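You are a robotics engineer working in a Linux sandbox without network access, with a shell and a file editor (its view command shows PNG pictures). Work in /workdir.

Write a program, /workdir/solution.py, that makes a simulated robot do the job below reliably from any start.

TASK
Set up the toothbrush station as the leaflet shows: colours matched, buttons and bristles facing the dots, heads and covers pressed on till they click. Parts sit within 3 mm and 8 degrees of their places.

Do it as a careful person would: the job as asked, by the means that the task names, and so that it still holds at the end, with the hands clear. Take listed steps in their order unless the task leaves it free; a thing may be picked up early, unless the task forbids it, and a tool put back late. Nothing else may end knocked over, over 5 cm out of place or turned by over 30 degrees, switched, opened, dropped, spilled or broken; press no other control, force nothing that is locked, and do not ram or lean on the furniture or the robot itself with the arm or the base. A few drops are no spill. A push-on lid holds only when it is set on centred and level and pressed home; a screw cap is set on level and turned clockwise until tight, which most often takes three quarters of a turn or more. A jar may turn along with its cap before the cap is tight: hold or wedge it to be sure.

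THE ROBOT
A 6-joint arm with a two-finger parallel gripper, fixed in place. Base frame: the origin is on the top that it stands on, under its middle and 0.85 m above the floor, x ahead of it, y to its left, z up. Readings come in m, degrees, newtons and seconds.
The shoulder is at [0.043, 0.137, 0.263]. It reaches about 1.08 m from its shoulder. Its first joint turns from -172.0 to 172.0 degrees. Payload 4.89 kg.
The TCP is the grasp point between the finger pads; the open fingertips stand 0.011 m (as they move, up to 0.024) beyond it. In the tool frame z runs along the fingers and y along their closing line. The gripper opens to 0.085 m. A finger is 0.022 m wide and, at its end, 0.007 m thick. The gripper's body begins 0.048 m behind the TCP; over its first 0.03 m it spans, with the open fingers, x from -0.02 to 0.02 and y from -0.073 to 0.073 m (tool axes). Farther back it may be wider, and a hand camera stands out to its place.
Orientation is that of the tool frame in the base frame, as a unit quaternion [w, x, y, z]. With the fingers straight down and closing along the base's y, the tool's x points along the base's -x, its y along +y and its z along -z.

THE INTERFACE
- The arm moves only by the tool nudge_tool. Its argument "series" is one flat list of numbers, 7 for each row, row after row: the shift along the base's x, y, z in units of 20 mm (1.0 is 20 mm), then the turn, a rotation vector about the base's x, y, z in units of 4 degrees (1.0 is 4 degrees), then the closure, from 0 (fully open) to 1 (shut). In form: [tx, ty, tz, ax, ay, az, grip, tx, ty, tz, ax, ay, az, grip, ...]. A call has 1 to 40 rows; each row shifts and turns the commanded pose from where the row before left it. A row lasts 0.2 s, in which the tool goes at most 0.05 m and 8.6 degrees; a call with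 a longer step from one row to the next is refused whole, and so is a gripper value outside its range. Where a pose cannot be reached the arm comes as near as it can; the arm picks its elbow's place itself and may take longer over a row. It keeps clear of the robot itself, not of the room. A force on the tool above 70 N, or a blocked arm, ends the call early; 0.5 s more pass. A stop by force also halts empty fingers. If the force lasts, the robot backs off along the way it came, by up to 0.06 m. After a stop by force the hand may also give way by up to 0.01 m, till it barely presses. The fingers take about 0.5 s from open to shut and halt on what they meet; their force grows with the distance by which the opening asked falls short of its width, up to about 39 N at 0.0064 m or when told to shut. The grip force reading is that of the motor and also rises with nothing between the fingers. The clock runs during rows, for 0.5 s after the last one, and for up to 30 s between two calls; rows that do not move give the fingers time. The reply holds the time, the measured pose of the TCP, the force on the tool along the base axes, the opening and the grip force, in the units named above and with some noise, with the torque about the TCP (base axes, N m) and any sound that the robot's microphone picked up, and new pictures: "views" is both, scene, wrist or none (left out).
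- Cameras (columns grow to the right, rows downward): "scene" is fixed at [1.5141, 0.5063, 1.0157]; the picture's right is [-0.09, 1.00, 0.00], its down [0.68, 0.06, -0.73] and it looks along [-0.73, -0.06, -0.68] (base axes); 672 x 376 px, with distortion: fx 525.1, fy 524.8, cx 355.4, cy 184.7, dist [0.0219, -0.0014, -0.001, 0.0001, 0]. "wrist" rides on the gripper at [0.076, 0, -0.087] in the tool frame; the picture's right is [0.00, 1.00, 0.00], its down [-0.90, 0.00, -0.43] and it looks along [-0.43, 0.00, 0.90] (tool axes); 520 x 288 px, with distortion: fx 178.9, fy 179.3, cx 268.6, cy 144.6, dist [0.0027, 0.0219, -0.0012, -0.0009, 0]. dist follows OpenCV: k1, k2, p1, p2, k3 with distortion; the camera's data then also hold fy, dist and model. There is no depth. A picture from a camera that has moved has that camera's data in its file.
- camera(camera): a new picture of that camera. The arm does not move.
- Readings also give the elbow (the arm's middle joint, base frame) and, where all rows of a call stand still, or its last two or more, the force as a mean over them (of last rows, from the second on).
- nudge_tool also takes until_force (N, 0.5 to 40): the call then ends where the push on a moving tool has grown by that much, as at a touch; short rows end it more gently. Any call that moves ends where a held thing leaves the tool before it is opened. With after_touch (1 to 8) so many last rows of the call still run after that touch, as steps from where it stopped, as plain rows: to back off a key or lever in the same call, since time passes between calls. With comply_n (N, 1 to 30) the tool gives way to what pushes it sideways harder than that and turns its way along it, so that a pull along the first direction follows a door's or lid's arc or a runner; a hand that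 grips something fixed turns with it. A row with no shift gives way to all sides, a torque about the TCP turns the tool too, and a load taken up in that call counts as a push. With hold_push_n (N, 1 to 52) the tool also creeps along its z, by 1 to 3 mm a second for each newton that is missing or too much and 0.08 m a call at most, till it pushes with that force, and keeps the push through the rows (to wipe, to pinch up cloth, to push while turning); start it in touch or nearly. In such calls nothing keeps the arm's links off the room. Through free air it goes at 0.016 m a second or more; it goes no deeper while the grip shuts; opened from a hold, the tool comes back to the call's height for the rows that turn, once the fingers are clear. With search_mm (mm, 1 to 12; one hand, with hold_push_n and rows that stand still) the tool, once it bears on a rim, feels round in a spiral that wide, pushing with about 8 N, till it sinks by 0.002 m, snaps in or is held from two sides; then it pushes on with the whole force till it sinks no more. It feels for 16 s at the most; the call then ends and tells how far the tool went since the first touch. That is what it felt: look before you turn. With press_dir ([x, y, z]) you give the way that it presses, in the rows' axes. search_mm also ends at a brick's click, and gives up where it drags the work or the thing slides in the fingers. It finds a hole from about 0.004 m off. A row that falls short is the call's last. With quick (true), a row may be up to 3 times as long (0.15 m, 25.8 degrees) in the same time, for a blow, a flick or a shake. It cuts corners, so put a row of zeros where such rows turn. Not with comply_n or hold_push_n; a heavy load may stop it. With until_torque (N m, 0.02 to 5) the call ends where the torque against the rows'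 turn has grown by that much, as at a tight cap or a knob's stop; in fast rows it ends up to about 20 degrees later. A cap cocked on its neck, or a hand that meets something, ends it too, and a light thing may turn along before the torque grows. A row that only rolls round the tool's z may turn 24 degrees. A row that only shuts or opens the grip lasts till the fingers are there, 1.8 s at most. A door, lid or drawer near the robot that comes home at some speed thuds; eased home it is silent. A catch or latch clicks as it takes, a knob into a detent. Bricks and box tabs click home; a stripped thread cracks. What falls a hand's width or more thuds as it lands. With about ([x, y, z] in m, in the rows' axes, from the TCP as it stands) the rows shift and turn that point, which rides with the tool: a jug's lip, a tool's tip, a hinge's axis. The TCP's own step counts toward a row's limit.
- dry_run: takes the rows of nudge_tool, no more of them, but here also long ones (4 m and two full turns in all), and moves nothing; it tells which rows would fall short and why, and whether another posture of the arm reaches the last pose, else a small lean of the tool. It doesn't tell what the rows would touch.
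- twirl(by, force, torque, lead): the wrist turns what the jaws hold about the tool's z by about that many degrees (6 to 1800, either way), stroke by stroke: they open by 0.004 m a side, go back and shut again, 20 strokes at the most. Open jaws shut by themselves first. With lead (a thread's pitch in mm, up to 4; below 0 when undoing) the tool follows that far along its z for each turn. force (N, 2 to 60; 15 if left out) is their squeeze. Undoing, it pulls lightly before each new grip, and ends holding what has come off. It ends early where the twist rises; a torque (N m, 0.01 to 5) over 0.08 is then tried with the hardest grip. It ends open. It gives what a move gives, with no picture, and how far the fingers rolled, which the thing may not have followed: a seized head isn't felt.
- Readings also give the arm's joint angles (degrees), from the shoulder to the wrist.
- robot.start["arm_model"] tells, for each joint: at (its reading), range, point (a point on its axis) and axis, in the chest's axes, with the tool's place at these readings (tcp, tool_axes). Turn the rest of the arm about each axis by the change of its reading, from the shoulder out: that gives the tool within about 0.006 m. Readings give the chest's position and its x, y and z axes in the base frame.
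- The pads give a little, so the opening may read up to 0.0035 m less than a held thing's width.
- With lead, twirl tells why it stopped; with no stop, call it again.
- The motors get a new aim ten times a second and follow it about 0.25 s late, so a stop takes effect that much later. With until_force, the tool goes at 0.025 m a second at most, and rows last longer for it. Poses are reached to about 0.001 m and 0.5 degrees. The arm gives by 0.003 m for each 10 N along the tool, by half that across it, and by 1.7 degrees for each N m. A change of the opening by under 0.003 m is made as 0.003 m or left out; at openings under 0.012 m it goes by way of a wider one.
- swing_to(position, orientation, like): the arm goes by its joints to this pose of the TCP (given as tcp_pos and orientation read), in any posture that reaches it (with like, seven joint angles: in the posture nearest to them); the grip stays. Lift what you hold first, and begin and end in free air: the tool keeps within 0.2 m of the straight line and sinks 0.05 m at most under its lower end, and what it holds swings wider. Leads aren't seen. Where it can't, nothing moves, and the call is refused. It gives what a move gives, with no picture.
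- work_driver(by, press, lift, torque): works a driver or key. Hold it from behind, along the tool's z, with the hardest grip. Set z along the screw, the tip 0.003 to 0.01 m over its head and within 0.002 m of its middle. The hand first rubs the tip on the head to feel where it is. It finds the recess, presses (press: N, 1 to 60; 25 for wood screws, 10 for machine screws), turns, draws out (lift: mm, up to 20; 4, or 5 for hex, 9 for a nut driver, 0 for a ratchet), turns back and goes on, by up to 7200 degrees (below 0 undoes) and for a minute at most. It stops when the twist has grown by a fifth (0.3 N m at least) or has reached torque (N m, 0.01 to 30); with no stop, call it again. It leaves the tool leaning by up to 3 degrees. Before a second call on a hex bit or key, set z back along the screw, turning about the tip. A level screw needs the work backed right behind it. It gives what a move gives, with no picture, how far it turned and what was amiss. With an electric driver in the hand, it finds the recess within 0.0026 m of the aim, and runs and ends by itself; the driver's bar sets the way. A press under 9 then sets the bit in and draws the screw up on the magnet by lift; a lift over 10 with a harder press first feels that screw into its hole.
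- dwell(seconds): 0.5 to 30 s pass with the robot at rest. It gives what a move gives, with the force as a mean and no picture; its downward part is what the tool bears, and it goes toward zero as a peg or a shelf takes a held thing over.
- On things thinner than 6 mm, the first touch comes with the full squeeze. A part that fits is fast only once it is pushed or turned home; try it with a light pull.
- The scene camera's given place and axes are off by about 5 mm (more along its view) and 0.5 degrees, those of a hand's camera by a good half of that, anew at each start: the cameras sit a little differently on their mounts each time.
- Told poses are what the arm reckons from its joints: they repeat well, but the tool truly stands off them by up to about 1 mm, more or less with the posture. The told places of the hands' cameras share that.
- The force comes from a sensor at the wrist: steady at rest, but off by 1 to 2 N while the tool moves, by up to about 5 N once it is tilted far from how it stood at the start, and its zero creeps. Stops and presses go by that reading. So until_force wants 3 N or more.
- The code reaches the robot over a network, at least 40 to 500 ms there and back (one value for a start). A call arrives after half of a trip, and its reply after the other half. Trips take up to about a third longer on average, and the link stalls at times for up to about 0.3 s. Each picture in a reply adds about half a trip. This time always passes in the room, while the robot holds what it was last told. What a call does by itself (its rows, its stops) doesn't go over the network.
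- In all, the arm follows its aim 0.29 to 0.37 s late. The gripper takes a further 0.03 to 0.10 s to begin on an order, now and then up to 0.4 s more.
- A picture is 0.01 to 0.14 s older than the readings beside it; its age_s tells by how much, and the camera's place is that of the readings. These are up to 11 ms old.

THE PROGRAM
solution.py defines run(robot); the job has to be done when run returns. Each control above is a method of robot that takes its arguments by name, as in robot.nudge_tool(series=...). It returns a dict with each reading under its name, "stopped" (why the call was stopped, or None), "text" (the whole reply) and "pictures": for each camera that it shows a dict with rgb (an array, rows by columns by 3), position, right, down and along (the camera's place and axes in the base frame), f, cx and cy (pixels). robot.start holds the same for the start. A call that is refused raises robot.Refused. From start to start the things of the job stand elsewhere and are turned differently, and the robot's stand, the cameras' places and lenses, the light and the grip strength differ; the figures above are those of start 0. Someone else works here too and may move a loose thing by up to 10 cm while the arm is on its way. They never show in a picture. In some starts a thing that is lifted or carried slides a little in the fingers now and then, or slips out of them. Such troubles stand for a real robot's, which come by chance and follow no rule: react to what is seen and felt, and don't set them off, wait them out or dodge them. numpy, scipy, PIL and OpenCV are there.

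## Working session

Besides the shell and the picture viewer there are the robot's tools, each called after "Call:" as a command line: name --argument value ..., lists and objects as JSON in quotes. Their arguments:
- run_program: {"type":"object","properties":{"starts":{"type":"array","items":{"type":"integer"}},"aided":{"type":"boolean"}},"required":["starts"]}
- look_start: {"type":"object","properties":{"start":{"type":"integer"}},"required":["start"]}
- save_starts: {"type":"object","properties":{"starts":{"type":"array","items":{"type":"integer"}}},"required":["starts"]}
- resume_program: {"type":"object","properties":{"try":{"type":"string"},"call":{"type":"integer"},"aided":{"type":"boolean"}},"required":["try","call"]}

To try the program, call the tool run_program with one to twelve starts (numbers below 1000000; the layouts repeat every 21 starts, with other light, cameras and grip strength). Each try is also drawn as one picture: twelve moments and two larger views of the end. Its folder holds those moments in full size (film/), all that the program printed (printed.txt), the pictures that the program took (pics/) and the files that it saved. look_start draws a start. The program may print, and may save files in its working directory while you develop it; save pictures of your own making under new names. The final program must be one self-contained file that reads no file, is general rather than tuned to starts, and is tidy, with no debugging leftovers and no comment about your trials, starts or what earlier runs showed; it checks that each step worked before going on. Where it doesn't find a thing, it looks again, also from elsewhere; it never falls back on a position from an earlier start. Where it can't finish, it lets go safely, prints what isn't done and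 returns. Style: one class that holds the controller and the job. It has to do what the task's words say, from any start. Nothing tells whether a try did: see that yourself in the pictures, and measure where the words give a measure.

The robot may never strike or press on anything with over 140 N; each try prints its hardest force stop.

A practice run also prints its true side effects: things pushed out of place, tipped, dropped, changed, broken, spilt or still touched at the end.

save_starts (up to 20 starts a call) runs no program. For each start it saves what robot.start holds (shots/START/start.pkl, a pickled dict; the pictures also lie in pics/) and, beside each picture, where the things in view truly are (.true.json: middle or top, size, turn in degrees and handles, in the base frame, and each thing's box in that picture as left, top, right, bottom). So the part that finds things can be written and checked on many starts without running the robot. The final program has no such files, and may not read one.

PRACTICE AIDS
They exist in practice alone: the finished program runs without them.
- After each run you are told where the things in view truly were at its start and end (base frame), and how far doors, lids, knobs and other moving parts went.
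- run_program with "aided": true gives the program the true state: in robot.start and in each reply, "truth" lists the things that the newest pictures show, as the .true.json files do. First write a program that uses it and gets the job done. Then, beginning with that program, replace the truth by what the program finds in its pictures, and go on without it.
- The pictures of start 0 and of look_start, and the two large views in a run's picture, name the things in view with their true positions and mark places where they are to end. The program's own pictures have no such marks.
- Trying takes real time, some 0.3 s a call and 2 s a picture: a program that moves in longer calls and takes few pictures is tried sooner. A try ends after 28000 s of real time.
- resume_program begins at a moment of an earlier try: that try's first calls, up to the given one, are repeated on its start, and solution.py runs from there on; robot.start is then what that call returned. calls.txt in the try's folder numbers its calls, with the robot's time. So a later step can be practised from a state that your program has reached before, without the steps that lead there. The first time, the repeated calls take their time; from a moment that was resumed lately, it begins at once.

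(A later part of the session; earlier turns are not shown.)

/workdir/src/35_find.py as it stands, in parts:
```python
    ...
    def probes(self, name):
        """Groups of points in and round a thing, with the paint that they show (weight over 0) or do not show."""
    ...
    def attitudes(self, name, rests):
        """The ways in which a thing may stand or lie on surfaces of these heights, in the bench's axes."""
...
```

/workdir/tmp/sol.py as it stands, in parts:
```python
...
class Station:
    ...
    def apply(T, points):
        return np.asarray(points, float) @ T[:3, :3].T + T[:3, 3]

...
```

```bash
cd /workdir; cat src/35_find.py src/40_hands.py src/50_see.py
```

```text
    # ------------------------------------------------------------------ searching

    def probes(self, name):
        """Groups of points in and round a thing, with the paint that they show (weight over 0) or do not show."""
        kind, colour = self.kind(name), name.split()[0]
        axis = lambda *heights: [(0, 0, z) for z in heights]
        circle = lambda r, *heights, n=8: [(r * np.cos(a), r * np.sin(a), z) for z in heights
                                           for a in np.linspace(0, 2 * np.pi, n, endpoint=False)]
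        frame = lambda x, y, z: [(x * i, y * j, z) for i in np.linspace(-1, 1, 7) for j in np.linspace(-1, 1, 5)
                                 if max(abs(i), abs(j)) == 1]
        if kind == "dock":
            return [(frame(0.092, 0.055, 0.034) + frame(0.05, 0.02, 0.034), "dark", 1), (frame(0.125, 0.087, 0.016), "dark", -1)]
        if kind == "plate":
            return [(frame(0.095, 0.057, 0.006), "wood", 1), (frame(0.11, 0.073, 0.006), "wood", -0.6),
                    ([(x, y, 0.006) for x, y, _ in WELLS.values()], "wood", -0.4)]
        if kind == "leaflet":
            panel = lambda x, y: self.apply(LEAFLET, np.array(frame(x, y, 0)) + [*LEAFLET_PANEL, 0])
            return [(panel(0.05, 0.029), "wood", 1), (panel(0.066, 0.045), "wood", -1)]
        if kind in ("rack", "tray"):
            x, y = BULK[kind][0][2:]
            return [(frame(x - 0.008, y - 0.008, 0.008), "shade", -3), (frame(x + 0.012, y + 0.012, 0.008), "shade", 3)]
        if kind == "cup":
            return [(circle(0.027, 0.0858, n=16), "shade", 6), (circle(0.0215, 0.0858, n=16), "shade", -4.5),
                    (circle(0.0325, 0.0858, n=16), "shade", -1.5)]
        if kind == "tube":
            return [(circle(0.007, 0.022), "red", 1), (circle(0.024, 0.022), "red", -0.6), ([(0, -0.011, 0.065)], "red", 0.2),
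                    (axis(0.1, 0.115), "pale", 0.2)]
        if kind == "handle":
            return [(axis(0.035, 0.045, 0.095, 0.105) + circle(0.009, 0.07, 0.1), colour, 1), (circle(0.025, 0.07, 0.1), colour, -0.8)]
        if kind == "ring":
            return [(circle(0.008, 0.008), colour, 1), (axis(0.008), colour, -0.3), (circle(0.016, 0.008), colour, -0.8)]
        if kind == "head":
            return [(axis(0.01), colour, 0.5), ([(0, -0.0045, 0.058)], colour, 0.7), (axis(0.035), "pale", 0.2),
                    (circle(0.014, 0.058), colour, -0.7), (circle(0.014, 0.01), colour, -0.5)]
        return [(circle(0.007, 0.008, 0.0235, 0.039, n=4), "clear", 1), (circle(0.021, 0.012, 0.035), "clear", -0.7),
                (axis(-0.01, 0.057), "clear", -0.3)]

    def attitudes(self, name, rests):
        """The ways in which a thing may stand or lie on surfaces of these heights, in the bench's axes."""
        kind = self.kind(name)
        if kind in ("rack", "tray", "leaflet"):
            return [self.upright([0, 0, 0], turn) for turn in range(-24, 25, 4)]
        if kind in ("dock", "plate"):
            heights = [0] if kind == "dock" else [0.003, 0.018, 0.034]
            return [self.upright([0, 0, z], turn) for z in heights for turn in range(0, 360, 6)]
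        turns = range(0, 360, 45) if kind in ("head", "tube") else [0]
        standing = [self.upright([0, 0, z], turn) for z in rests for turn in turns]
        lying = [self.lying(name, [0, 0, z], self.spin(UP, turn) @ self.spin([0, 1, 0], 90))
                 for z in rests for turn in range(0, 360, 15)]
        return standing + lying

    def lying(self, name, spot, rotation):
        """The pose of a part that lies with its middle over a spot."""
        return self.pose(spot + BULK[self.kind(name)][0][2] * UP, rotation) @ self.pose(-self.middle(name, np.eye(4)))

    def scan(self, name, views, area, rests, count):
        """The likeliest poses of a thing within an area of the bench (left, front, right, back), by its paints."""
        step = 0.005 if self.kind(name) in ("dock", "plate", "leaflet", "rack", "tray") else 0.0025
        pad = int((0.19 if step > 0.004 else 0.09) / step)
        u, v = np.meshgrid(*(low + step * np.arange(-pad, int((high - low) / step) + pad)
                             for low, high in zip(area[:2], area[2:])))
        sights, slices = {}, {}

        def level(paint, k):
            if k not in sights:
                points = self.apply(self.bench, np.dstack([u, v, np.full(u.shape, 0.004 * k)])).astype(np.float32)
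                pixels = [self.project(view, points) for view in views]
                sights[k] = [(p, self.sample(self.layer(view, "free hand") * self.layer(view, "free load"), p)
                              / ((points - view.told[:3, 3]) ** 2).sum(2)) for view, p in zip(views, pixels)]
            if (paint, k) not in slices:
                total = sum(w * self.sample(self.layer(view, "match " + paint), p) for view, (p, w) in zip(views, sights[k]))
                weight = sum(w for _, w in sights[k])
                slices[paint, k] = np.float32(np.where(weight > 0.1, total / (weight + 1e-6), 0.7 * (paint == "shade")))
            return slices[paint, k]

        rows, columns = u.shape[0] - 2 * pad, u.shape[1] - 2 * pad
        attitudes = self.attitudes(name, rests)
        scores = np.zeros((len(attitudes), rows, columns), np.float32)
        for score, T in zip(scores, attitudes):
            for points, paint, weight in self.probes(name):
                for i, j, k in np.round(self.apply(T, points) / [step, step, 0.004]).astype(int):
                    score += weight / len(points) * level(paint, k)[pad + j:pad + j + rows, pad + i:pad + i + columns]
        found = []
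        standing = np.array([self.tilt(T) < 30 for T in attitudes])
        for group in (np.flatnonzero(standing), np.flatnonzero(~standing)):
            best = scores[group].max(0, initial=0)
            j, i = np.nonzero((best == ndimage.maximum_filter(best, 9)) & (best > 0.12))
            for k in np.argsort(-best[j, i])[:20]:
                T = attitudes[group[scores[group, j[k], i[k]].argmax()]]
                found.append((best[j[k], i[k]], self.bench @ self.moved(T, [area[0] + i[k] * step, area[1] + j[k] * step, 0])))
        found.sort(key=lambda pair: -pair[0])
        return [(score, T) for score, T in found if self.vacant(name, T)][:count]

    def vacant(self, name, T):
        """Whether a part could be at a pose without being inside something else."""
        if self.kind(name) not in GRIPS:
            return True
        return self.distance(self.middle(name, T), (name, "rack", "tray", "clutter")) > 0.5 * BULK[self.kind(name)][0][2]

    def settle_on(self, name, T, views, slack=1.0):
        """Fit a thing's outline near a pose in which it stands or lies; slack is how doubtful that pose is."""
        if self.kind(name) not in GRIPS:
            height = 0.003 if name == "plate" else 0.0002
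            return self.refine(name, T, views, (0.01, 0.01, height, 0.1, 0.1, 5), self.bench[:3, :3], 0.005 * slack)
        if 30 < self.tilt(T) < 150:
            axes = self.spin(UP, self.bearing(T[:3, 2]))
            return self.refine(name, T, views, (0.005, 0.005, 0.002, 12, 2, 10), axes, 0.004 * slack)
        return self.refine(name, T, views, (0.005, 0.005, 0.002, 0.5, 0.5, 12), np.eye(3), 0.004 * slack)

    def orient(self, name, T, views):
        """The best fit among the turns and ends-over of a thing that look much alike."""
        kind = self.kind(name)
        turns = {"dock": 2, "plate": 2, "handle": 10, "head": 6, "tube": 8}.get(kind, 1)
        poses = [T @ self.upright([0, 0, 0], 360 * k / turns) for k in range(turns)]
        if kind in ("cover", "cup") or kind in ("handle", "head") and self.tilt(T) > 30:
            over = self.pose(2 * self.middle(name, np.eye(4)), self.spin([1, 0, 0], 180))
            poses += [pose @ over for pose in poses]
        return max((self.settle_on(name, pose, views) for pose in poses), key=lambda fit: (fit.share - 0.35) * fit.count)

    def detect(self, name, views, area, rests=(0.004,)):
        """Find a thing in pictures; None if nothing in the area looks enough like it."""
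        fits = []
        for score, T in self.scan(name, views, area, rests, 5):
            fit = self.settle_on(name, T, views, 1.8)
            fits.append((min(score, 0.8) + fit.share, fit.pose))
        for _, T in sorted(fits, key=lambda pair: -pair[0])[:2]:
            fit = self.orient(name, T, views)
            if fit.share > 0.45 and self.vacant(name, fit.pose):
                return fit
        return None

    # ------------------------------------------------------------ planning a hold

    def grasps(self, name):
        """Ways to hold a part as it stands or lies: the tool's pose in the part's frame, and what goes with it."""
        T, kind, found = self.poses[name], self.kind(name), []

        def add(point, width, R, depth, cost, style, play=0.014):
            found.append(SimpleNamespace(pose=self.pose(point + R[:, 2] * (depth - self.tip(width)), R), width=width,
                                         opening=min(width + play, 0.085), cost=cost + 150 * (0.0095 - depth),
                                         pitch=180 - self.tilt(R), style=(point[2], depth, *style)))

        if kind == "plate":
            for (left, right), side in product((("cup", "tube"), ("blue handle", "pink handle")), (90, -90)):
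                (a, y, ra), (b, _, rb) = WELLS[left], WELLS[right]
                add(np.array([(a + ra + b - rb) / 2, y, 0.006]), b - rb - a - ra, self.hand(side), 0.0055,
                    left != "cup", (left, side), 0.014)
            return found
        lying, depths = 30 < self.tilt(T) < 150, (0.0095, 0.005, 0.001, -0.003)
        for height, width, turns, pitches in GRIPS[kind]:
            if lying:
                turns = self.bearing(T[2, :3]) + np.array([0, 180, 15, -15, 165, 195])
            if self.tilt(T) > 30:
                pitches = (28, 36, 45, 55, 65, 90, 115, 125, 135, 144, 152)
            for turn, pitch, flip in product(turns, pitches, (False, True)):
                R = self.hand(turn, pitch, flip)
                cost = pitch / 30 if pitch <= 20 else 2 + abs(pitch - 45) / 30
                for depth in depths if pitch > 20 else depths[:1] * (pitch > 0 or not flip):
                    add(np.array([0, 0, height]), width, R, depth, cost + 8 * abs(T[2, :3] @ R[:, 1]), (pitch, flip))
        if lying and kind == "cover":
            for side, lean, flip, depth in product((90, -90), (20, 35, 45, 55, 62), (False, True), depths):
                R = T[:3, :3].T @ self.hand(self.bearing(T[:3, 2]) + side, lean, flip)
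                add(np.array([0, 0, 0.0235]), 0.047, R, depth, 6, (side, lean, flip))
        return found

    def rate(self, tools, grasps, skip):
        """What it costs to work at tool poses, leaving upward or back along the fingers; infinite if it can't be."""
        steps = (0.025, 0.06)
        q = self.solve(np.array([tools] + [self.moved(tools, d * UP) for d in steps]
                                + [tools @ self.pose([0, 0, -d]) for d in steps]))
        openings = np.array([grasp.opening for grasp in grasps])
        cost = np.full((2, len(grasps)), np.inf)
        for opening in set(openings):
            these = (openings == opening) & (np.ptp(q[:3, :, 5], axis=0) < 60)
            if these.any():
                room = self.clearance(q[:, these].reshape(-1, 6), opening, skip).reshape(len(q), these.sum(), -1)
                room = np.array([room[:3].min(0), room[[0, 3, 4]].min(0)])
                least = room.min(2)
                tight = np.sqrt(np.exp(-np.maximum(room, 0) / 0.005).sum(2)) + 2500 * np.clip(0.001 - least, 0, None)
                cost[:, these] = np.where(least > -0.0025, 2 * tight + np.abs(q[0, these, 5]) / 200
                                          + np.clip(35 - q[0, these, 2], 0, None) / 20, np.inf)
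        return cost

    def way_out(self, tool, grasp, skip):
        """The direction in which the open hand best leaves a part, and comes to it."""
        upward, backward = self.rate(tool[None], [grasp], skip)[:, 0]
        return UP if upward < backward else -tool[:3, 2]

    def plan(self, name, ends, free_turn=True):
        """Grasps with the part's end pose, best first. ends(grasp) lists the poses in which a grasp may leave it."""
        T, skip = self.poses[name], self.pierced(name)
        grasps = [grasp for grasp in self.grasps(name) if len(ends(grasp))]
        if not grasps:
            return []
        costs = self.rate(T @ np.array([g.pose for g in grasps]), grasps, skip).min(0) + [g.cost for g in grasps]
        options, styles = [], set()
        for k in np.argsort(costs)[:np.isfinite(costs).sum()]:
            if not (free_turn and grasps[k].style in styles):
                styles.add(grasps[k].style)
                options += [(costs[k] + np.linalg.norm((end - T)[:3, :3]) / 5, grasps[k], end) for end in ends(grasps[k])]
        if not options:
            return []
        costs, grasps, ends = zip(*options)
        tools = np.array([end @ g.pose for g, end in zip(grasps, ends)])
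        costs = costs + self.rate(tools, grasps, (name, *skip)).min(0)
        return [(grasps[k], ends[k]) for k in np.argsort(costs)[:np.isfinite(costs).sum()]]

    @staticmethod
    def pierced(name):
        """The things into whose holes the fingers go to hold a part."""
        return ("plate", "dock") if name == "plate" else ()

    def turned(self, T):
        """A pose with every turn about its own axis."""
        return T @ np.array([self.upright([0, 0, 0], turn) for turn in ANY_TURN])

    def plan_fitting(self, name, any_turn):
        kind, seat = self.kind(name), self.seat(name)
        seats = self.turned(seat) if any_turn else [seat]
        return self.plan(name, lambda grasp: seats if grasp.pitch < SEATS[kind][3] + 1 else [], any_turn)

    def plan_standing(self, name, spot):
        stands = self.turned(self.pose(spot))
        return self.plan(name, lambda grasp: stands if grasp.pitch < 70 else [])

    def plan_laying(self, name, spot):
        """Lay a part down with its top toward the arm, from where it is easily stood up."""
        T, kind = self.poses[name], self.kind(name)

        def ends(grasp):
            closing = T[:3, :3] @ grasp.pose[:3, 1]
            R = T[:3, :3] if self.tilt(T) < 150 else self.spin(closing, 90) @ T[:3, :3]
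            if (R @ grasp.pose[:3, 2])[2] > 0:
                R = self.spin(closing, 180) @ R
            turns = self.bearing(-spot) - self.bearing(R[:, 2]) + np.arange(-30, 106, 15)
            return [self.pose(spot + BULK[kind][-1][2] * UP, self.spin(UP, turn) @ R)
                    @ self.pose([0, 0, -BULK[kind][-1][1] / 2]) for turn in turns]

        return self.plan(name, ends)

    def free_spots(self, name):
        """Places on the worktop or a tray, in easy reach, with most room round them."""
        u, v = np.meshgrid(np.arange(0.42, 0.95, 0.01), np.arange(-0.09, 0.061, 0.01))
        spots = self.apply(self.bench, np.c_[u.ravel(), v.ravel(), 0 * u.ravel()])
        spots[:, 2] = self.floor(spots)
        height = np.array([0.03, 0.06, 0.1])
        room = (self.distance(spots + height[:, None, None] * UP, (name,)) / np.sqrt(height[:, None] / 0.1)).min(0)
        around = np.concatenate([r * self.turned(np.eye(4))[::2, :3, 0] for r in (0.008, 0.015, 0.022, 0.029)])
        flat = (self.distance(spots + 0.004 * UP + around[:, None], (name,)) > 0.003).all(0)
        room = np.where(flat, room - 0.05 * np.abs(np.hypot(*spots[:, :2].T) - 0.8), -1)
        chosen = []
        while len(chosen) < 4 and room.max() > 0:
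            chosen.append(spots[room.argmax()])
            room[np.linalg.norm(spots - chosen[-1], axis=1) < 0.05] = -1
        return chosen

    def floor(self, points):
        """Height of the worktop or the tray under points."""
        height = np.zeros(np.shape(points)[:-1])
        for name in {"rack", "tray"} & set(self.poses):
            _, top, *half = BULK[name][0]
            height[(np.abs(self.apply(np.linalg.inv(self.poses[name]), points)[..., :2]) < half).all(-1)] = top
        return height

    def carrier(self, name):
        kind = SEATS[self.kind(name)][0]
        if kind == "dock":
            return kind
        return (COLOURS[COVERS.index(name)] if name in COVERS else name.split()[0]) + " " + kind

    def seat(self, name):
        """The pose in which a part belongs."""
        x, y, _ = WELLS.get(name, (0, 0, 0))
        return self.poses[self.carrier(name)] @ self.pose([x, y, SEATS[self.kind(name)][1]])

    # ------------------------------------------------------------ taking and setting down

    def take(self, name, grasp, views):
        """Pick a part up, after a last look at it from just above."""
        T = self.poses[name]
        out = self.way_out(T @ grasp.pose, grasp, self.pierced(name))
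        self.set_gap(grasp.opening)
        if not self.travel(self.moved(T @ grasp.pose, 0.06 * out), rest=4):
            raise Setback("no clear way to the " + name)
        if not self.examine(name, views + [self.snap()]):
            raise Setback("the " + name + " is no longer where it was")
        T = self.carried(T, self.poses[name], name)
        goal = T @ grasp.pose
        self.settle(self.moved(goal, 0.035 * out), out)
        if self.glide(goal, 0.005, rest=2, until_force=6):
            raise Setback("the hand met something on its way to the " + name)
        self.grip(name)
        if abs(self.gap - grasp.width) > (0.011 if name == "tube" else 0.007):
            raise Setback("the " + name + " is not in the hand")
        self.held, self.grasp, self.in_hand = name, grasp, np.linalg.inv(self.tool) @ T
        self.in_hand[1, 3] = np.linalg.inv(grasp.pose)[1, 3]
        if self.shift(0.03 * UP, 0.005) or self.shift(0.025 * UP, 0.01, rest=4):
            raise Setback("the " + name + " did not come up")

    def grip(self, name):
        """Shut the fingers; on the soft tube only until they hold it."""
        if name != "tube":
            return self.set_gap(0)
        for gap in np.arange(self.gap - 0.0064, 0, -0.0032):
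            self.set_gap(gap)
            if self.reading["finger_force"] > 11.5:
                break

    def carried(self, before, after, name):
        """A newly measured pose, turned about its own axis like the earlier one if the part is round."""
        if self.kind(name) not in ROUND:
            return after
        return after @ self.pose(rotation=self.spin(UP, self.heading(np.linalg.inv(after) @ before)))

    def tool_for(self, T):
        """The tool pose that brings the held part to a pose."""
        return T @ np.linalg.inv(self.in_hand)

    def rise_over(self, T):
        """How far the held part stands above a pose."""
        return (self.tool @ self.in_hand)[2, 3] - T[2, 3]

    def release(self):
        """Open the fingers a little and draw them back."""
        name, self.held = self.held, None
        self.poses[name] = self.tool @ self.in_hand
        self.set_gap(self.grasp.opening)
        out = self.way_out(self.tool, self.grasp, self.pierced(name))
        self.shift(0.02 * out, 0.005)
        self.shift(0.04 * out, 0.012)

    # ------------------------------------------------------------------ measuring

    def examine(self, name, views):
        """Measure a part near where it is believed to be; False if the pictures don't show it there."""
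        T, share = self.refine(name, self.poses[name], views, (0.005, 0.005, 0.001, 0.3, 0.3, 8))
        if share < 0.45:
            return False
        self.poses[name] = T
        return True

    def calibrate(self):
        """Find how the hand's camera really sits, from pictures of the dock and the plate."""
        views, turn = [], self.heading(self.bench)
        stations = [("dock", 0.11, azimuth) for azimuth in (90, 0, -90, 180)] + [("dock", 0.22, 90), ("plate", 0.1, 0)]
        for name, height, azimuth in stations:
            for change in (0, 25, -25, 50, -50):
                tool = self.pose(self.poses[name][:3, 3] + height * UP, self.hand(turn + azimuth + change))
                if self.travel(tool, rest=4):
                    views.append(self.snap())
                    break
        flat = (0.02, 0.02, 0.0002, 0.1, 0.1, 10)
        for reach in (0.009, 0.003):
            fits = self.fit({name: (self.poses[name], np.eye(3), flat) for name in ("dock", "plate")}, views, reach, True)
            self.poses.update({name: T for name, (T, _) in fits.items()})
        return min(share for _, share in fits.values()) > 0.6
```

```bash
cd /workdir; for f in dev/off.py dev/devtools.py dev/truth.py dev/foot_p1.py dev/foot_data.py dev/show.py tmp/t10.py tmp/t7.py build.sh; do echo "### $f"; cat $f; done; cat tmp/o0
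```

```text
### dev/off.py
import sys,pickle,glob,os,time,importlib.util,numpy as np,cv2
sys.path.insert(0,'/workdir/dev')
from truth import *
np.set_printoptions(precision=4,suppress=True,linewidth=170)
src=''.join(open(f).read() for f in sorted(glob.glob('/workdir/src/*.py')))
open('/workdir/tmp/sol.py','w').write(src); sys.path.insert(0,'/workdir/tmp')
import sol
class Fake:
    def __init__(s,start): s.start=start
def load(n):
    D=pickle.load(open(f'/workdir/runs/009_start{n}/data.pkl','rb'))
    st=pickle.load(open(f'/workdir/shots/{n}/start.pkl','rb'))
    s=sol.Station(Fake(st)); s.bench=D['bench']; D['P']=truth_poses(s,D['truth'])
    return s,D
SETS=(3,5,6,8,11,12,13,14)
def grid(ims,cols,out='/workdir/tmp/a.png'):
    h=max(i.shape[0] for i in ims); w=max(i.shape[1] for i in ims)
    ims=[cv2.copyMakeBorder(i if i.ndim==3 else np.dstack([i]*3),0,h-i.shape[0],0,w-i.shape[1],0) for i in ims]
    while len(ims)%cols: ims.append(np.zeros_like(ims[0]))
    cv2.imwrite(out,np.vstack([np.hstack(ims[i:i+cols]) for i in range(0,len(ims),cols)])[:,:,::-1])
def crop(im,c,r,sc):
    im=cv2.copyMakeBorder(im,300,300,300,300,0); x,y=int(c[0])+300,int(c[1])+300
    return cv2.resize(im[y-r:y+r,x-r:x+r],None,fx=sc,fy=sc,interpolation=cv2.INTER_CUBIC)
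def overlay(s,name,T,v,r=45,sc=4,c=None):
    c=s.project(v,s.middle(name,T)) if c is None else c
    im=crop(v.rgb,c,r,sc); P,px,n,pt=s.outline(name,T,v)
    for p,k in zip(px,pt):
        q=((p-[int(c[0])-r,int(c[1])-r]+.5)*sc-.5); cv2.circle(im,(int(q[0]*16),int(q[1]*16)),14,(255,255,0) if k!='any' else (255,0,0),-1,cv2.LINE_AA,4)
    return im
FLAT=(.02,.02,.0002,.1,.1,10)
def calib(s,D):
    s.balance(D['high'][0]); s.poses=dict(D['P'])
    vs=D['cal']+D['over'][1:3]+D['plate']
    r=s.fit({k:(D['P'][k],np.eye(3),FLAT) for k in('dock','plate')},vs,0.009,True)
    r=s.fit({k:(r[k][0],np.eye(3),FLAT) for k in('dock','plate')},vs,0.003,True)
    for v in sum((v for v in D.values() if isinstance(v,list) and v and hasattr(v[0],'maps')),[]): v.maps={}
    return r
def err(s,T,G):
    return np.r_[(T[:3,3]-G[:3,3])*1000,s.wrap(s.heading(T)-s.heading(G)),s.tilt(T)]
### dev/devtools.py
import numpy as np,pickle,time,sys
from truth import *
np.set_printoptions(precision=1,suppress=True,linewidth=200)
def setup(s,P):
    s.poses=P; hd=round(s.heading(P['plate'])/45)*45; c=sum(P[k+' ring'][:3,3] for k in ('blue','pink','green'))/3; B=s.upright([0,0,0],hd)
    v=(c@B[:3,1]+P['plate'][:3,3]@B[:3,1])/2+0.085; u=(P['plate'][:3,3]@B[:3,0]+c@B[:3,0])/2-0.675
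    s.bench=s.upright(s.apply(B,[u,v,0]),hd)
    s.fixtures['leaflet']=[(s.bench@s.pose([.68,.165,.135],s.spin([1,0,0],-26)),np.array([.225,.015,.16]),False)]
    s.fixtures['clutter']=[(s.bench@s.pose([.3,.25,.08]),np.array([.17,.16,.08]),False)]
    P['tray']=P['plate']@s.pose([.042,.035,0]); P['tray'][2,3]=0
    P['rack']=s.upright(c*[1,1,0],s.heading(P['blue ring']))@s.pose([0,.06,0]); P['dock'][2,3]=0
def d6(s,A,B):
    """A relative to B, mm and degrees, in B's axes"""
    from scipy.spatial.transform import Rotation
    D=np.linalg.inv(B)@A; return np.r_[D[:3,3]*1000,Rotation.from_matrix(D[:3,:3]).as_rotvec(degrees=True)]
class Logged:
    def __init__(s,r): s.r=r; s.start=r.start; s.Refused=r.Refused; s.n=0; s.f=open('calls.log','w'); s.last=None
    def __getattr__(s,k):
        def call(**a):
            x=getattr(s.r,k)(**a); s.n+=1; s.last=x
            if k=='camera': print(s.n,'cam',file=s.f,flush=True); return x
            known=('time_s','tcp_pos','orient','ft_','finger_','joint','elbow','chest','mean force','stopped')
            extra=[l for l in x['text'].splitlines() if not l.startswith(known)]
            print(s.n,x['time_s'],len(a.get('series',[]))//7,{q:v for q,v in a.items() if q!='series'} or '',x['tcp_pos'],'F',x['ft_force'],x.get('mean force',''),'g',x['finger_gap'],x['finger_force'],(x['stopped'] or '')[:70],extra or '',file=s.f,flush=True)
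            return x
        return call
def save(s,n,tag=''):
    pickle.dump({k:v for k,v in s.__dict__.items() if k not in('robot','models') and not callable(v)},open(f'ck_{n}.pkl','wb')); print(f'[{n}] {tag}')
def restore(s,path):
    d=pickle.load(open(path,'rb'))
    for k in('reading','tool','gap'): d.pop(k,None)
    s.__dict__.update(d)
### dev/truth.py
import numpy as np
NAMES={'toothbrush dock':'dock','bamboo deck plate':'plate','white rinsing cup':'cup','toothpaste tube with the red cap':'tube'}
H={'dock':.048,'plate':.006,'cup':.086,'tube':.124,'handle':.14,'ring':.008,'head':.064,'cover':.047}
def short(n):
    if n in NAMES: return NAMES[n]
    w=n.split()
    if w[-1]=='cover': return 'cover'
    if w[-1] in ('handle','ring','head') and w[0] in('blue','pink','green'): return w[0]+' '+w[-1]
def truth_poses(s,things):
    out={};k=0
    for o in things:
        n=short(o['name'])
        if n is None: continue
        h=H[n.split()[-1]]
        if n=='cover': n=('first','second','third')[k]+' cover'; k+=1
        R=s.spin([0,0,1],o['yaw'])@s.spin([0,1,0],o['tilt'])
        out[n]=s.pose(np.array(o['centre'])-R[:,2]*h/2,R)
    return out
### dev/foot_p1.py

import sys; sys.path.insert(0,'/workdir/dev')
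from devtools import *
def run(robot):
    robot=Logged(robot); s=Station(robot); setup(s,truth_poses(s,robot.start['truth'])); P=s.poses
    s.travel(s.pose(s.apply(s.bench,[.62,-.05,.45]),s.hand(s.heading(s.bench)+90,-10))); s.balance(s.snap())
    print('cal',s.calibrate(),s.mount[:3,3]*1000)
    for name in ['plate','blue handle','blue ring','blue head','first cover','pink handle','pink ring','pink head','second cover']:
        save(s,robot.n,name); k=s.kind(name); t0=s.reading['time_s']
        car=s.carrier(name)
        if car!='dock':
            vs=s.look(s.apply(P[car],[0,0,BULK[s.kind(car)][-1][1]-.02]),2,skip=[car],leans=(0,15,30)); T=P[car]; ok=s.examine(car,vs); print(' carrier',ok,d6(s,P[car],T))
        s.set_gap(.085)
        vs=s.look(s.middle(name,P[name]),2,skip=[name],spot=(.02,0,.06) if k in('ring','head','cover') else (.01,0,.09)); s.examine(name,vs)
        o=s.plan_fitting(name,k in ROUND)
        if not o: print(name,'no plan'); continue
        g,end=o[0]; s.take(name,g,vs); v=s.snap()
        T,sh=s.refine(name,s.tool@s.in_hand,[v],(.004,.004,.0003,1,2,5) if k=='plate' else (.001,.0003,.0005,.5,1.5,10 if k=='tube' else 2),s.tool[:3,:3],.008 if k=='plate' else .004)
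        print(name,g.style,'gap',s.gap,g.width,'inhand',d6(s,np.linalg.inv(s.tool)@T@np.linalg.inv(s.in_hand),np.eye(4)),round(sh,2))
        if k in('plate','tube'): s.in_hand=np.linalg.inv(s.tool)@T
        lead=SEATS[k][2]
        assert s.travel(s.moved(s.tool_for(end),UP*(lead+.02)),rest=4)
        v2=s.snap(); pickle.dump((v,v2,dict(P),s.in_hand,s.mount,s.white),open(name+'.pkl','wb'))
        ref='plate' if car=='dock' and name!='plate' else car
        T,sh=s.refine(ref,P[ref],[v2],(.003,.003,.0003,.1,.1,2)); print('  ref',ref,d6(s,T,P[ref]),round(sh,2))
        s.settle(s.moved(s.tool_for(end),UP*(lead+.004)))
        st=s.glide(s.moved(s.tool_for(end),-UP*.012),.004,until_force=5); print('  touch',bool(st),round(s.rise_over(end)*1000,1),np.array(s.reading['ft_force']),s.sounds); s.sounds=[]
        if k in('head','cover') or s.rise_over(end)>lead*.6:
            st=s.follow([s.aim]*10,hold_push_n=30 if k in('head','cover') else 12,press_dir=[0,0,-1],**({'search_mm':4} if s.rise_over(end)>lead*.6 else {})); print('  push',round(s.rise_over(end)*1000,1),s.reading.get('mean force'),s.sounds); s.sounds=[]
        s.release()
        tr=truth_poses(s,robot.camera(camera='scene')['truth'])
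        if name in tr and car in tr: print('  true',d6(s,tr[name],tr[car]),'t',round(s.reading['time_s']-t0))
        if name=='plate': s.examine('plate',[s.snap()])
### dev/foot_data.py

import pickle,sys,time
sys.path.insert(0,'/workdir/dev')
from truth import *
def run(robot):
    t0=time.time()
    s=Station(robot); s.poses=truth_poses(s,robot.start['truth']); P=s.poses
    hd=round(s.heading(P['plate'])/45)*45; c=(P['blue ring'][:3,3]+P['pink ring'][:3,3])/2
    s.bench=s.upright([0,0,0],hd); v=(c@s.bench[:3,1]+P['plate'][:3,3]@s.bench[:3,1])/2+0.085; u=(P['plate'][:3,3]@s.bench[:3,0]+c@s.bench[:3,0])/2-0.675
    s.bench=s.upright(s.apply(s.bench,[u,v,0]),hd)
    s.fixtures['leaflet']=[(s.bench@s.pose([.68,.165,.135],s.spin([1,0,0],-26)),np.array([.225,.015,.16]),False)]
    D={'truth':robot.start['truth'],'scene':robot.start['pictures']['scene'],'bench':s.bench,'start':{k:v for k,v in robot.start.items() if k!='pictures'},'first':s.first}
    def at(u,v,z,az,lean=0):
        ok=s.travel(s.pose(s.apply(s.bench,[u,v,z]),s.hand(hd+az,lean)),rest=4)
        if not ok: print('no way',u,v,z); return []
        return [s.snap()]
    D['high']=at(.62,-.05,.45,90,-10)
    D['over']=at(.42,-.05,.27,90)+at(.65,-.05,.27,90,10)+at(.88,-.05,.25,90)+at(.97,.08,.22,30,20)
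    d=np.linalg.inv(s.bench)@P['dock']
    D['cal']=[w for az in (90,0,-90,170) for w in at(d[0,3],d[1,3],.125,az)]
    s.set_gap(.085)
    for n in ['plate','cup','tube','first cover','second cover','third cover','pink handle','green head','blue ring']:
        T=P[n]; tgt=s.apply(T,[0,0,H[s.kind(n)]/2])
        D[n]=s.look(tgt,2 if 'cover' not in n else 3,skip=[n],spot=(.02,0,.06) if n not in('plate','cup','tube','pink handle') else (.01,0,.09))
    pickle.dump(D,open('data.pkl','wb')); print('real',time.time()-t0,'cpu',time.process_time())
### dev/show.py
import sys,pickle,cv2,numpy as np
# show.py out scale cols files...
out,sc,cols=sys.argv[1],float(sys.argv[2]),int(sys.argv[3])
ims=[]
for f in sys.argv[4:]:
    crop=None
    if '@' in f: f,c=f.split('@'); crop=[int(v) for v in c.split(',')]
    if f.endswith('.pkl'):
        d=pickle.load(open(f,'rb')); im=list(d['pictures'].values())[0]['rgb'][:,:,::-1]
    else: im=cv2.imread(f)
    if crop: im=im[crop[1]:crop[3],crop[0]:crop[2]]
    ims.append(cv2.resize(im,None,fx=sc,fy=sc,interpolation=cv2.INTER_CUBIC))
h=max(i.shape[0] for i in ims); w=max(i.shape[1] for i in ims)
ims=[cv2.copyMakeBorder(i,0,h-i.shape[0],0,w-i.shape[1],0) for i in ims]
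while len(ims)%cols: ims.append(np.zeros_like(ims[0]))
cv2.imwrite(out,np.vstack([np.hstack(ims[i:i+cols]) for i in range(0,len(ims),cols)]))
### tmp/t10.py
import sys; sys.path.insert(0,'/workdir/dev')
from tune import *
np.set_printoptions(precision=1)
CP=pickle.load(open('/workdir/tmp/cp.pkl','rb'))
for n in SETS[int(sys.argv[1])::2]:
    s,D=load(n); s.mount=M[n]; s.balance(D['high'][0]); s.poses={}; s.bench=s.bench@s.pose([.68,.099,0]); t=time.time(); out=[]
    vs=D['over']+D['high']; area=(-.45,-.28,.52,.17)
    for name in ['leaflet','plate','dock','rack','tray']+[c+' '+k for k in('handle','head','ring') for c in sol.COLOURS]+['tube','cup']+list(sol.COVERS):
        c=s.scan(name,vs,area,(.004,),5); f=s.detect(name,vs,area)
        sc='/'.join(f'{x[0]:.2f}' for x in c[:2])
        if f is None: out.append(f'{name}: NONE {sc}'); continue
        s.poses[name]=f.pose
        if name in D['P']:
            G=D['P'][name] if 'cover' not in name else min((CP[n,k] for k in sol.COVERS),key=lambda T:np.linalg.norm(s.middle(name,T)-s.middle(name,f.pose)))
            e=np.linalg.norm(s.middle(name,f.pose)-s.middle(name,G))*1000; a=np.degrees(np.arccos(np.clip(f.pose[:3,2]@G[:3,2],-1,1))); y=0 if s.kind(name) in sol.ROUND else s.wrap(s.heading(f.pose)-s.heading(G))
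            out.append(f"{name[0]+s.kind(name)[:3]} {sc} s{f.share:.2f}"+(f' ERR {e:.0f}mm a{a:.0f} y{y:.0f}' if e>3 or a>8 or abs(y)>8 else ''))
        else:
            L=np.linalg.inv(D['P']['plate'] if name=='tray' else D['P']['blue handle'] if name=='rack' else s.bench)@f.pose; out.append(f"{name} {sc} s{f.share:.2f} {L[:2,3]*1000} {s.heading(L):.1f}")
    print(n,' | '.join(out),round(time.time()-t),flush=True)
### tmp/t7.py
import sys; sys.path.insert(0,'/workdir/dev')
from off import *
def world(n):
    st=pickle.load(open(f'/workdir/shots/{n}/start.pkl','rb')); s=sol.Station(Fake(st))
    import json
    tr=json.load(open(glob.glob(f'/workdir/shots/{n}/pics/*scene*.true.json')[0])); tr=tr['things'] if isinstance(tr,dict) else tr
    P=truth_poses(s,tr); setup(s,P); return s,P
def setup(s,P):
    s.poses=P; hd=round(s.heading(P['plate'])/45)*45; c=sum(P[k+' ring'][:3,3] for k in sol.COLOURS)/3; B=s.upright([0,0,0],hd)
    v=(c@B[:3,1]+P['plate'][:3,3]@B[:3,1])/2+0.085; u=(P['plate'][:3,3]@B[:3,0]+c@B[:3,0])/2-0.675
    s.bench=s.upright(s.apply(B,[u,v,0]),hd)
    s.fixtures['leaflet']=[(s.bench@s.pose([.68,.165,.135],s.spin([1,0,0],-26)),np.array([.225,.015,.16]),False)]
    P['tray']=P['plate']@s.pose([.042,.035,0]); P['tray'][2,3]=0
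    P['rack']=s.upright(c*[1,1,0],s.heading(P['blue ring']))@s.pose([0,.06,0]); P['dock'][2,3]=0
if __name__=='__main__':
  for n in range(21):
    s,P=world(n); out=[]; t=time.time()
    if len(P)<18: print(n,'missing',len(P)); continue
    for name in ['plate','cup','tube']+[c+' '+k for k in('handle','ring','head') for c in sol.COLOURS]+list(sol.COVERS):
        k=s.kind(name); goal=s.seat(name); o=s.plan(name,goal,k in('cup','ring','cover'),sol.SEATS[k][3])
        if o:
            g,e=o[0]; tool=np.linalg.inv(s.bench)@e@g.pose; out.append(f"{name[0]+k[:2]}:{g.pitch}{'f'*g.style[2]}/{round(np.degrees(np.arctan2(-tool[0,1],tool[1,1])))}")
        else:
            o=s.plan(name,goal if k=='tube' else s.upright(s.apply(P['tray'],[-.042,-.035,.006])),True)
            out.append(f"{name[0]+k[:2]}:"+(f"S{o[0][0].pitch}{'f'*o[0][0].style[2]}" if o else "NONE"))
        s.poses[name]=goal
    print(n,*out,round(time.time()-t))
### build.sh
#!/bin/bash
cd /workdir; cat src/*.py ${1:-dev/foot_final.py} > solution.py; python3 -c "import ast;ast.parse(open('solution.py').read())"; wc -l solution.py
Traceback (most recent call last):
  File "/workdir/tmp/t10.py", line 9, in <module>
    c=s.scan(name,vs,area,(.004,),5); f=s.detect(name,vs,area)
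  File "/workdir/tmp/sol.py", line 782, in scan
    score += weight / len(points) * level(paint, k)[pad + j:pad + j + rows, pad + i:pad + i + columns]
ValueError: operands could not be broadcast together with shapes (90,194) (90,0) (90,194) 
```

View /workdir/start0/pics/000_scene.png

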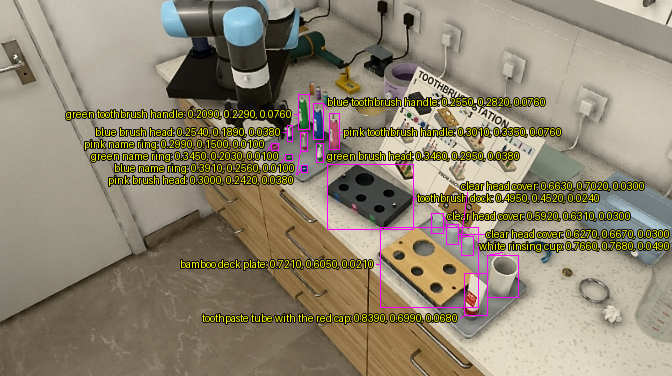

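```bash
cd /workdir; cat dev/tune.py | head -30; python3 - <<'E'
import re
p='src/35_find.py'; t=open(p).read()
t=t.replace("""        pad = int((0.19 if step > 0.004 else 0.09) / step)
""","""        attitudes, probes = self.attitudes(name, rests), self.probes(name)
        cells = [[np.round(self.apply(T, points) / [step, step, 0.004]).astype(int) for points, _, _ in probes] for T in attitudes]
        pad = max(np.abs(group[:, :2]).max() for groups in cells for group in groups)
""")
t=t.replace("""        attitudes = self.attitudes(name, rests)
        scores =""","""        scores =""")
t=t.replace("""        for score, T in zip(scores, attitudes):
            for points, paint, weight in self.probes(name):
                for i, j, k in np.round(self.apply(T, points) / [step, step, 0.004]).astype(int):
                    score += weight / len(points) * level""","""        for score, groups in zip(scores, cells):
            for group, (_, paint, weight) in zip(groups, probes):
                for i, j, k in group:
                    score += weight / len(group) * level""")
open(p,'w').write(t)
E
export OMP_NUM_THREADS=1; (python3 tmp/t10.py 0 > tmp/o0 2>&1 &); sleep 1; python3 tmp/t10.py 1 > tmp/o1 2>&1; sleep 10; cat tmp/o0 tmp/o1
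```

```text
from off import *
M=pickle.load(open('/workdir/tmp/mounts.pkl','rb'))
def sets():
    out=[]
    for n in SETS:
        s,D=load(n); s.mount=M[n]; s.balance(D['high'][0]); s.poses=dict(D['P']); out.append((n,s,D))
    return out
def tune(cases,shapes,p0,leeway,iters=5,prior=None,reach=0.003):
    """cases: [(s,name,T,views)], shapes(s,name,p)"""
    p=np.array(p0,float); cases=[list(c) for c in cases]
    def setm(s,name,p):
        e,b=zip(*shapes(s,name,p)); s.models[name]=[np.concatenate(x) for x in zip(*e)],b
    for it in range(iters):
        A=[];b=[];w=[];sh=[];RES=[]
        for c in cases:
            s,name,T,views=c; setm(s,name,p); T,share=s.refine(name,T,views,leeway,reach=reach); T[2,3]=c[2][2,3] if leeway[2]<1e-4 else T[2,3]; c[2]=T; sh.append(share)
            base=s.models[name][0][0].copy(); d=[]
            for k in range(len(p)):
                q=p.copy(); q[k]+=1e-6; setm(s,name,q); x=s.models[name][0][0]
                if x.shape!=base.shape:
                    q[k]-=2e-6; setm(s,name,q); d.append((base-s.models[name][0][0])/1e-6)
                else: d.append((x-base)/1e-6)
            setm(s,name,p); d=np.array(d); W=s.apply(T,base); rows=[];off=[];ww=[]
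            from scipy.spatial import cKDTree
            tree=cKDTree(W)
            for v in views:
                P,px,n,pt=s.outline(name,T,v)
                if len(P)<4: continue
                idx=tree.query(P)[1]
                pull=np.stack([((s.project(v,P+e)-px)*n).sum(1) for e in 1e-5*np.eye(3)],1)/1e-5
3 leaflet 0.89/0.44 s0.80 [-11.6   6.2] 0.0 | ppla 0.96/0.53 s0.94 | ddoc 0.88/0.64 s0.99 | rack 0.72/0.69 s0.60 [ -1.7 -57.3] -0.3 | tray 0.76/0.72 s0.62 [40.7 36.3] -0.1 | bhan 0.70/0.47 s0.82 | phan 0.66/0.51 s0.81 | ghan 0.68/0.51 s0.78 | bhea 1.03/0.99 s0.75 | phea 0.97/0.76 s0.86 | ghea 1.03/0.72 s0.81 | brin 0.90/0.63 s0.83 | prin 0.94/0.69 s0.59 | grin 0.96/0.67 s0.72 | ttub 1.13/0.99 s0.72 | ccup 1.71/0.96 s0.73 | fcov 0.54/0.50 s0.87 ERR 2mm a176 y0 | scov 0.50/0.44 s0.76 | tcov 0.50/0.41 s0.61 ERR 3mm a176 y0 26
6 leaflet 0.87/0.42 s0.74 [ 9.9 -6.5] -0.1 | ppla 1.00/0.58 s0.96 | ddoc 0.93/0.41 s0.98 | rack: NONE 0.79/0.79 | tray 0.85/0.69 s0.54 [40.3 36.4] 0.5 | bhan 0.70/0.46 s0.82 | phan 0.67/0.51 s0.82 | ghan 0.66/0.51 s0.80 | bhea 1.07/0.97 s0.79 | phea 1.02/0.77 s0.87 | ghea 1.01/0.72 s0.86 | brin 0.93/0.64 s0.91 | prin 0.95/0.67 s0.76 | grin 0.97/0.69 s0.90 | ttub 1.19/1.11 s0.76 | ccup 1.94/0.97 s0.73 | fcov 0.47/0.46 s0.82 | scov 0.46/0.44 s0.83 | tcov 0.44/0.40 s0.81 26
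11 leaflet 0.88/0.46 s0.80 [-3.2  2.4] 0.1 | ppla 0.98/0.58 s1.00 | ddoc 0.94/0.37 s0.96 | rack 0.75/0.67 s0.65 [ -0.1 -57.5] -0.2 | tray 0.78/0.59 s0.61 [43.8 35.3] -0.7 | bhan 0.69/0.54 s0.81 | phan 0.65/0.53 s0.84 | ghan 0.65/0.52 s0.72 | bhea 1.03/0.98 s0.80 | phea 1.00/0.73 s0.82 | ghea 1.00/0.72 s0.80 | brin 0.96/0.64 s0.87 | prin 0.91/0.64 s0.70 | grin 0.95/0.70 s0.68 | ttub 1.17/0.96 s0.72 | ccup 1.58/0.88 s0.70 | fcov 0.57/0.53 s0.78 | scov 0.53/0.48 s0.73 ERR 2mm a178 y0 | tcov 0.48/0.37 s0.68 ERR 2mm a177 y0 25
13 leaflet 0.87/0.44 s0.76 [16.1  7.3] 0.1 | ppla 0.99/0.57 s1.00 | ddoc 0.92/0.41 s0.97 | rack 0.70/0.68 s0.61 [ -2.5 -57.3] -0.5 | tray 0.69/0.60 s0.58 [42.  35.4] -0.4 | bhan 0.69/0.52 s0.81 | phan 0.65/0.51 s0.82 | ghan 0.66/0.51 s0.75 | bhea 1.05/1.03 s0.76 | phea 0.99/0.74 s0.85 | ghea 1.02/0.73 s0.78 | brin 0.94/0.64 s0.93 | prin 0.93/0.67 s0.70 | grin 0.96/0.65 s0.73 | ttub 1.18/1.17 s0.49 ERR 58mm a93 y2 | ccup 1.65/0.87 s0.68 | fcov 0.51/0.48 s0.91 | scov 0.48/0.42 s0.79 | tcov 0.48/0.41 s0.70 ERR 4mm a174 y0 24
5 leaflet 0.89/0.48 s0.79 [-11.3  -9.1] 0.5 | ppla 1.00/0.57 s1.00 | ddoc 0.91/0.38 s0.97 | rack: NONE 0.85/0.84 | tray 0.88/0.78 s0.66 [41.9 36.2] -0.6 | bhan 0.69/0.53 s0.82 | phan 0.67/0.51 s0.83 | ghan 0.64/0.51 s0.80 | bhea 1.05/0.96 s0.60 ERR 745mm a92 y88 | phea 1.00/0.73 s0.87 | ghea 1.01/0.72 s0.84 | brin 0.94/0.63 s0.81 | prin 0.96/0.73 s0.72 | grin 0.96/0.69 s0.76 | ttub 1.17/0.93 s0.76 | ccup 1.94/0.91 s0.74 | fcov 0.56/0.52 s0.79 | scov 0.56/0.45 s0.73 ERR 2mm a177 y0 | tcov 0.45/0.44 s0.77 26
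8 leaflet 0.90/0.41 s0.72 [5.1 2.2] 0.2 | ppla 0.99/0.53 s0.91 | ddoc 0.93/0.78 s1.00 | rack 0.90/0.83 s0.65 [ -1.3 -57.8] -0.1 | tray 0.83/0.80 s0.57 [40.7 36.2] -0.4 | bhan 0.68/0.50 s0.81 | phan 0.67/0.53 s0.82 | ghan 0.65/0.52 s0.71 | bhea 0.99/0.93 s0.73 | phea 0.98/0.73 s0.81 | ghea 1.01/0.77 s0.81 | brin 0.91/0.63 s0.87 | prin 0.89/0.65 s0.62 | grin 0.95/0.71 s0.70 | ttub 1.20/0.95 s0.74 | ccup 1.63/0.95 s0.72 | fcov 0.46/0.43 s0.80 | scov 0.43/0.41 s0.83 | tcov 0.43/0.40 s0.79 24
12 leaflet 0.81/0.43 s0.80 [-0.3 -0.3] 0.2 | ppla 0.99/0.58 s1.00 | ddoc 0.92/0.67 s0.99 | rack 0.63/0.63 s0.62 [ -0.5 -56.3] 0.3 | tray 0.63/0.63 s0.57 [41.3 36.9] 0.1 | bhan 0.71/0.52 s0.82 | phan 0.67/0.50 s0.81 | ghan 0.64/0.51 s0.79 | bhea 1.07/1.01 s0.80 | phea 1.02/0.74 s0.82 | ghea 1.04/0.73 s0.82 | brin 0.93/0.62 s0.82 | prin 0.94/0.66 s0.71 | grin 0.97/0.66 s0.71 | ttub 1.10/1.01 s0.66 | ccup 1.47/0.79 s0.68 | fcov 0.47/0.44 s0.94 | scov 0.44/0.42 s0.78 ERR 3mm a179 y0 | tcov 0.40/0.40 s0.80 ERR 2mm a179 y0 25
14 leaflet 0.83/0.45 s0.81 [-4.1 -9.2] 0.8 | ppla 1.00/0.56 s0.98 | ddoc 0.80/0.40 s0.96 | rack 0.72/0.70 s0.54 [ 343.7 -116. ] -18.7 | tray 0.67/0.67 s0.66 [41.4 36.3] -0.5 | bhan 0.68/0.50 s0.80 | phan 0.67/0.51 s0.78 | ghan 0.66/0.50 s0.74 | bhea 1.03/0.94 s0.75 | phea 0.92/0.75 s0.78 | ghea 1.01/0.73 s0.78 | brin 0.89/0.60 s0.65 | prin 0.91/0.62 s0.56 | grin 0.95/0.71 s0.59 | ttub 1.13/0.90 s0.71 | ccup 1.66/0.77 s0.69 | fcov 0.49/0.43 s0.87 | scov 0.49/0.41 s0.80 ERR 3mm a179 y0 | tcov 0.49/0.30 s0.70 23
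```

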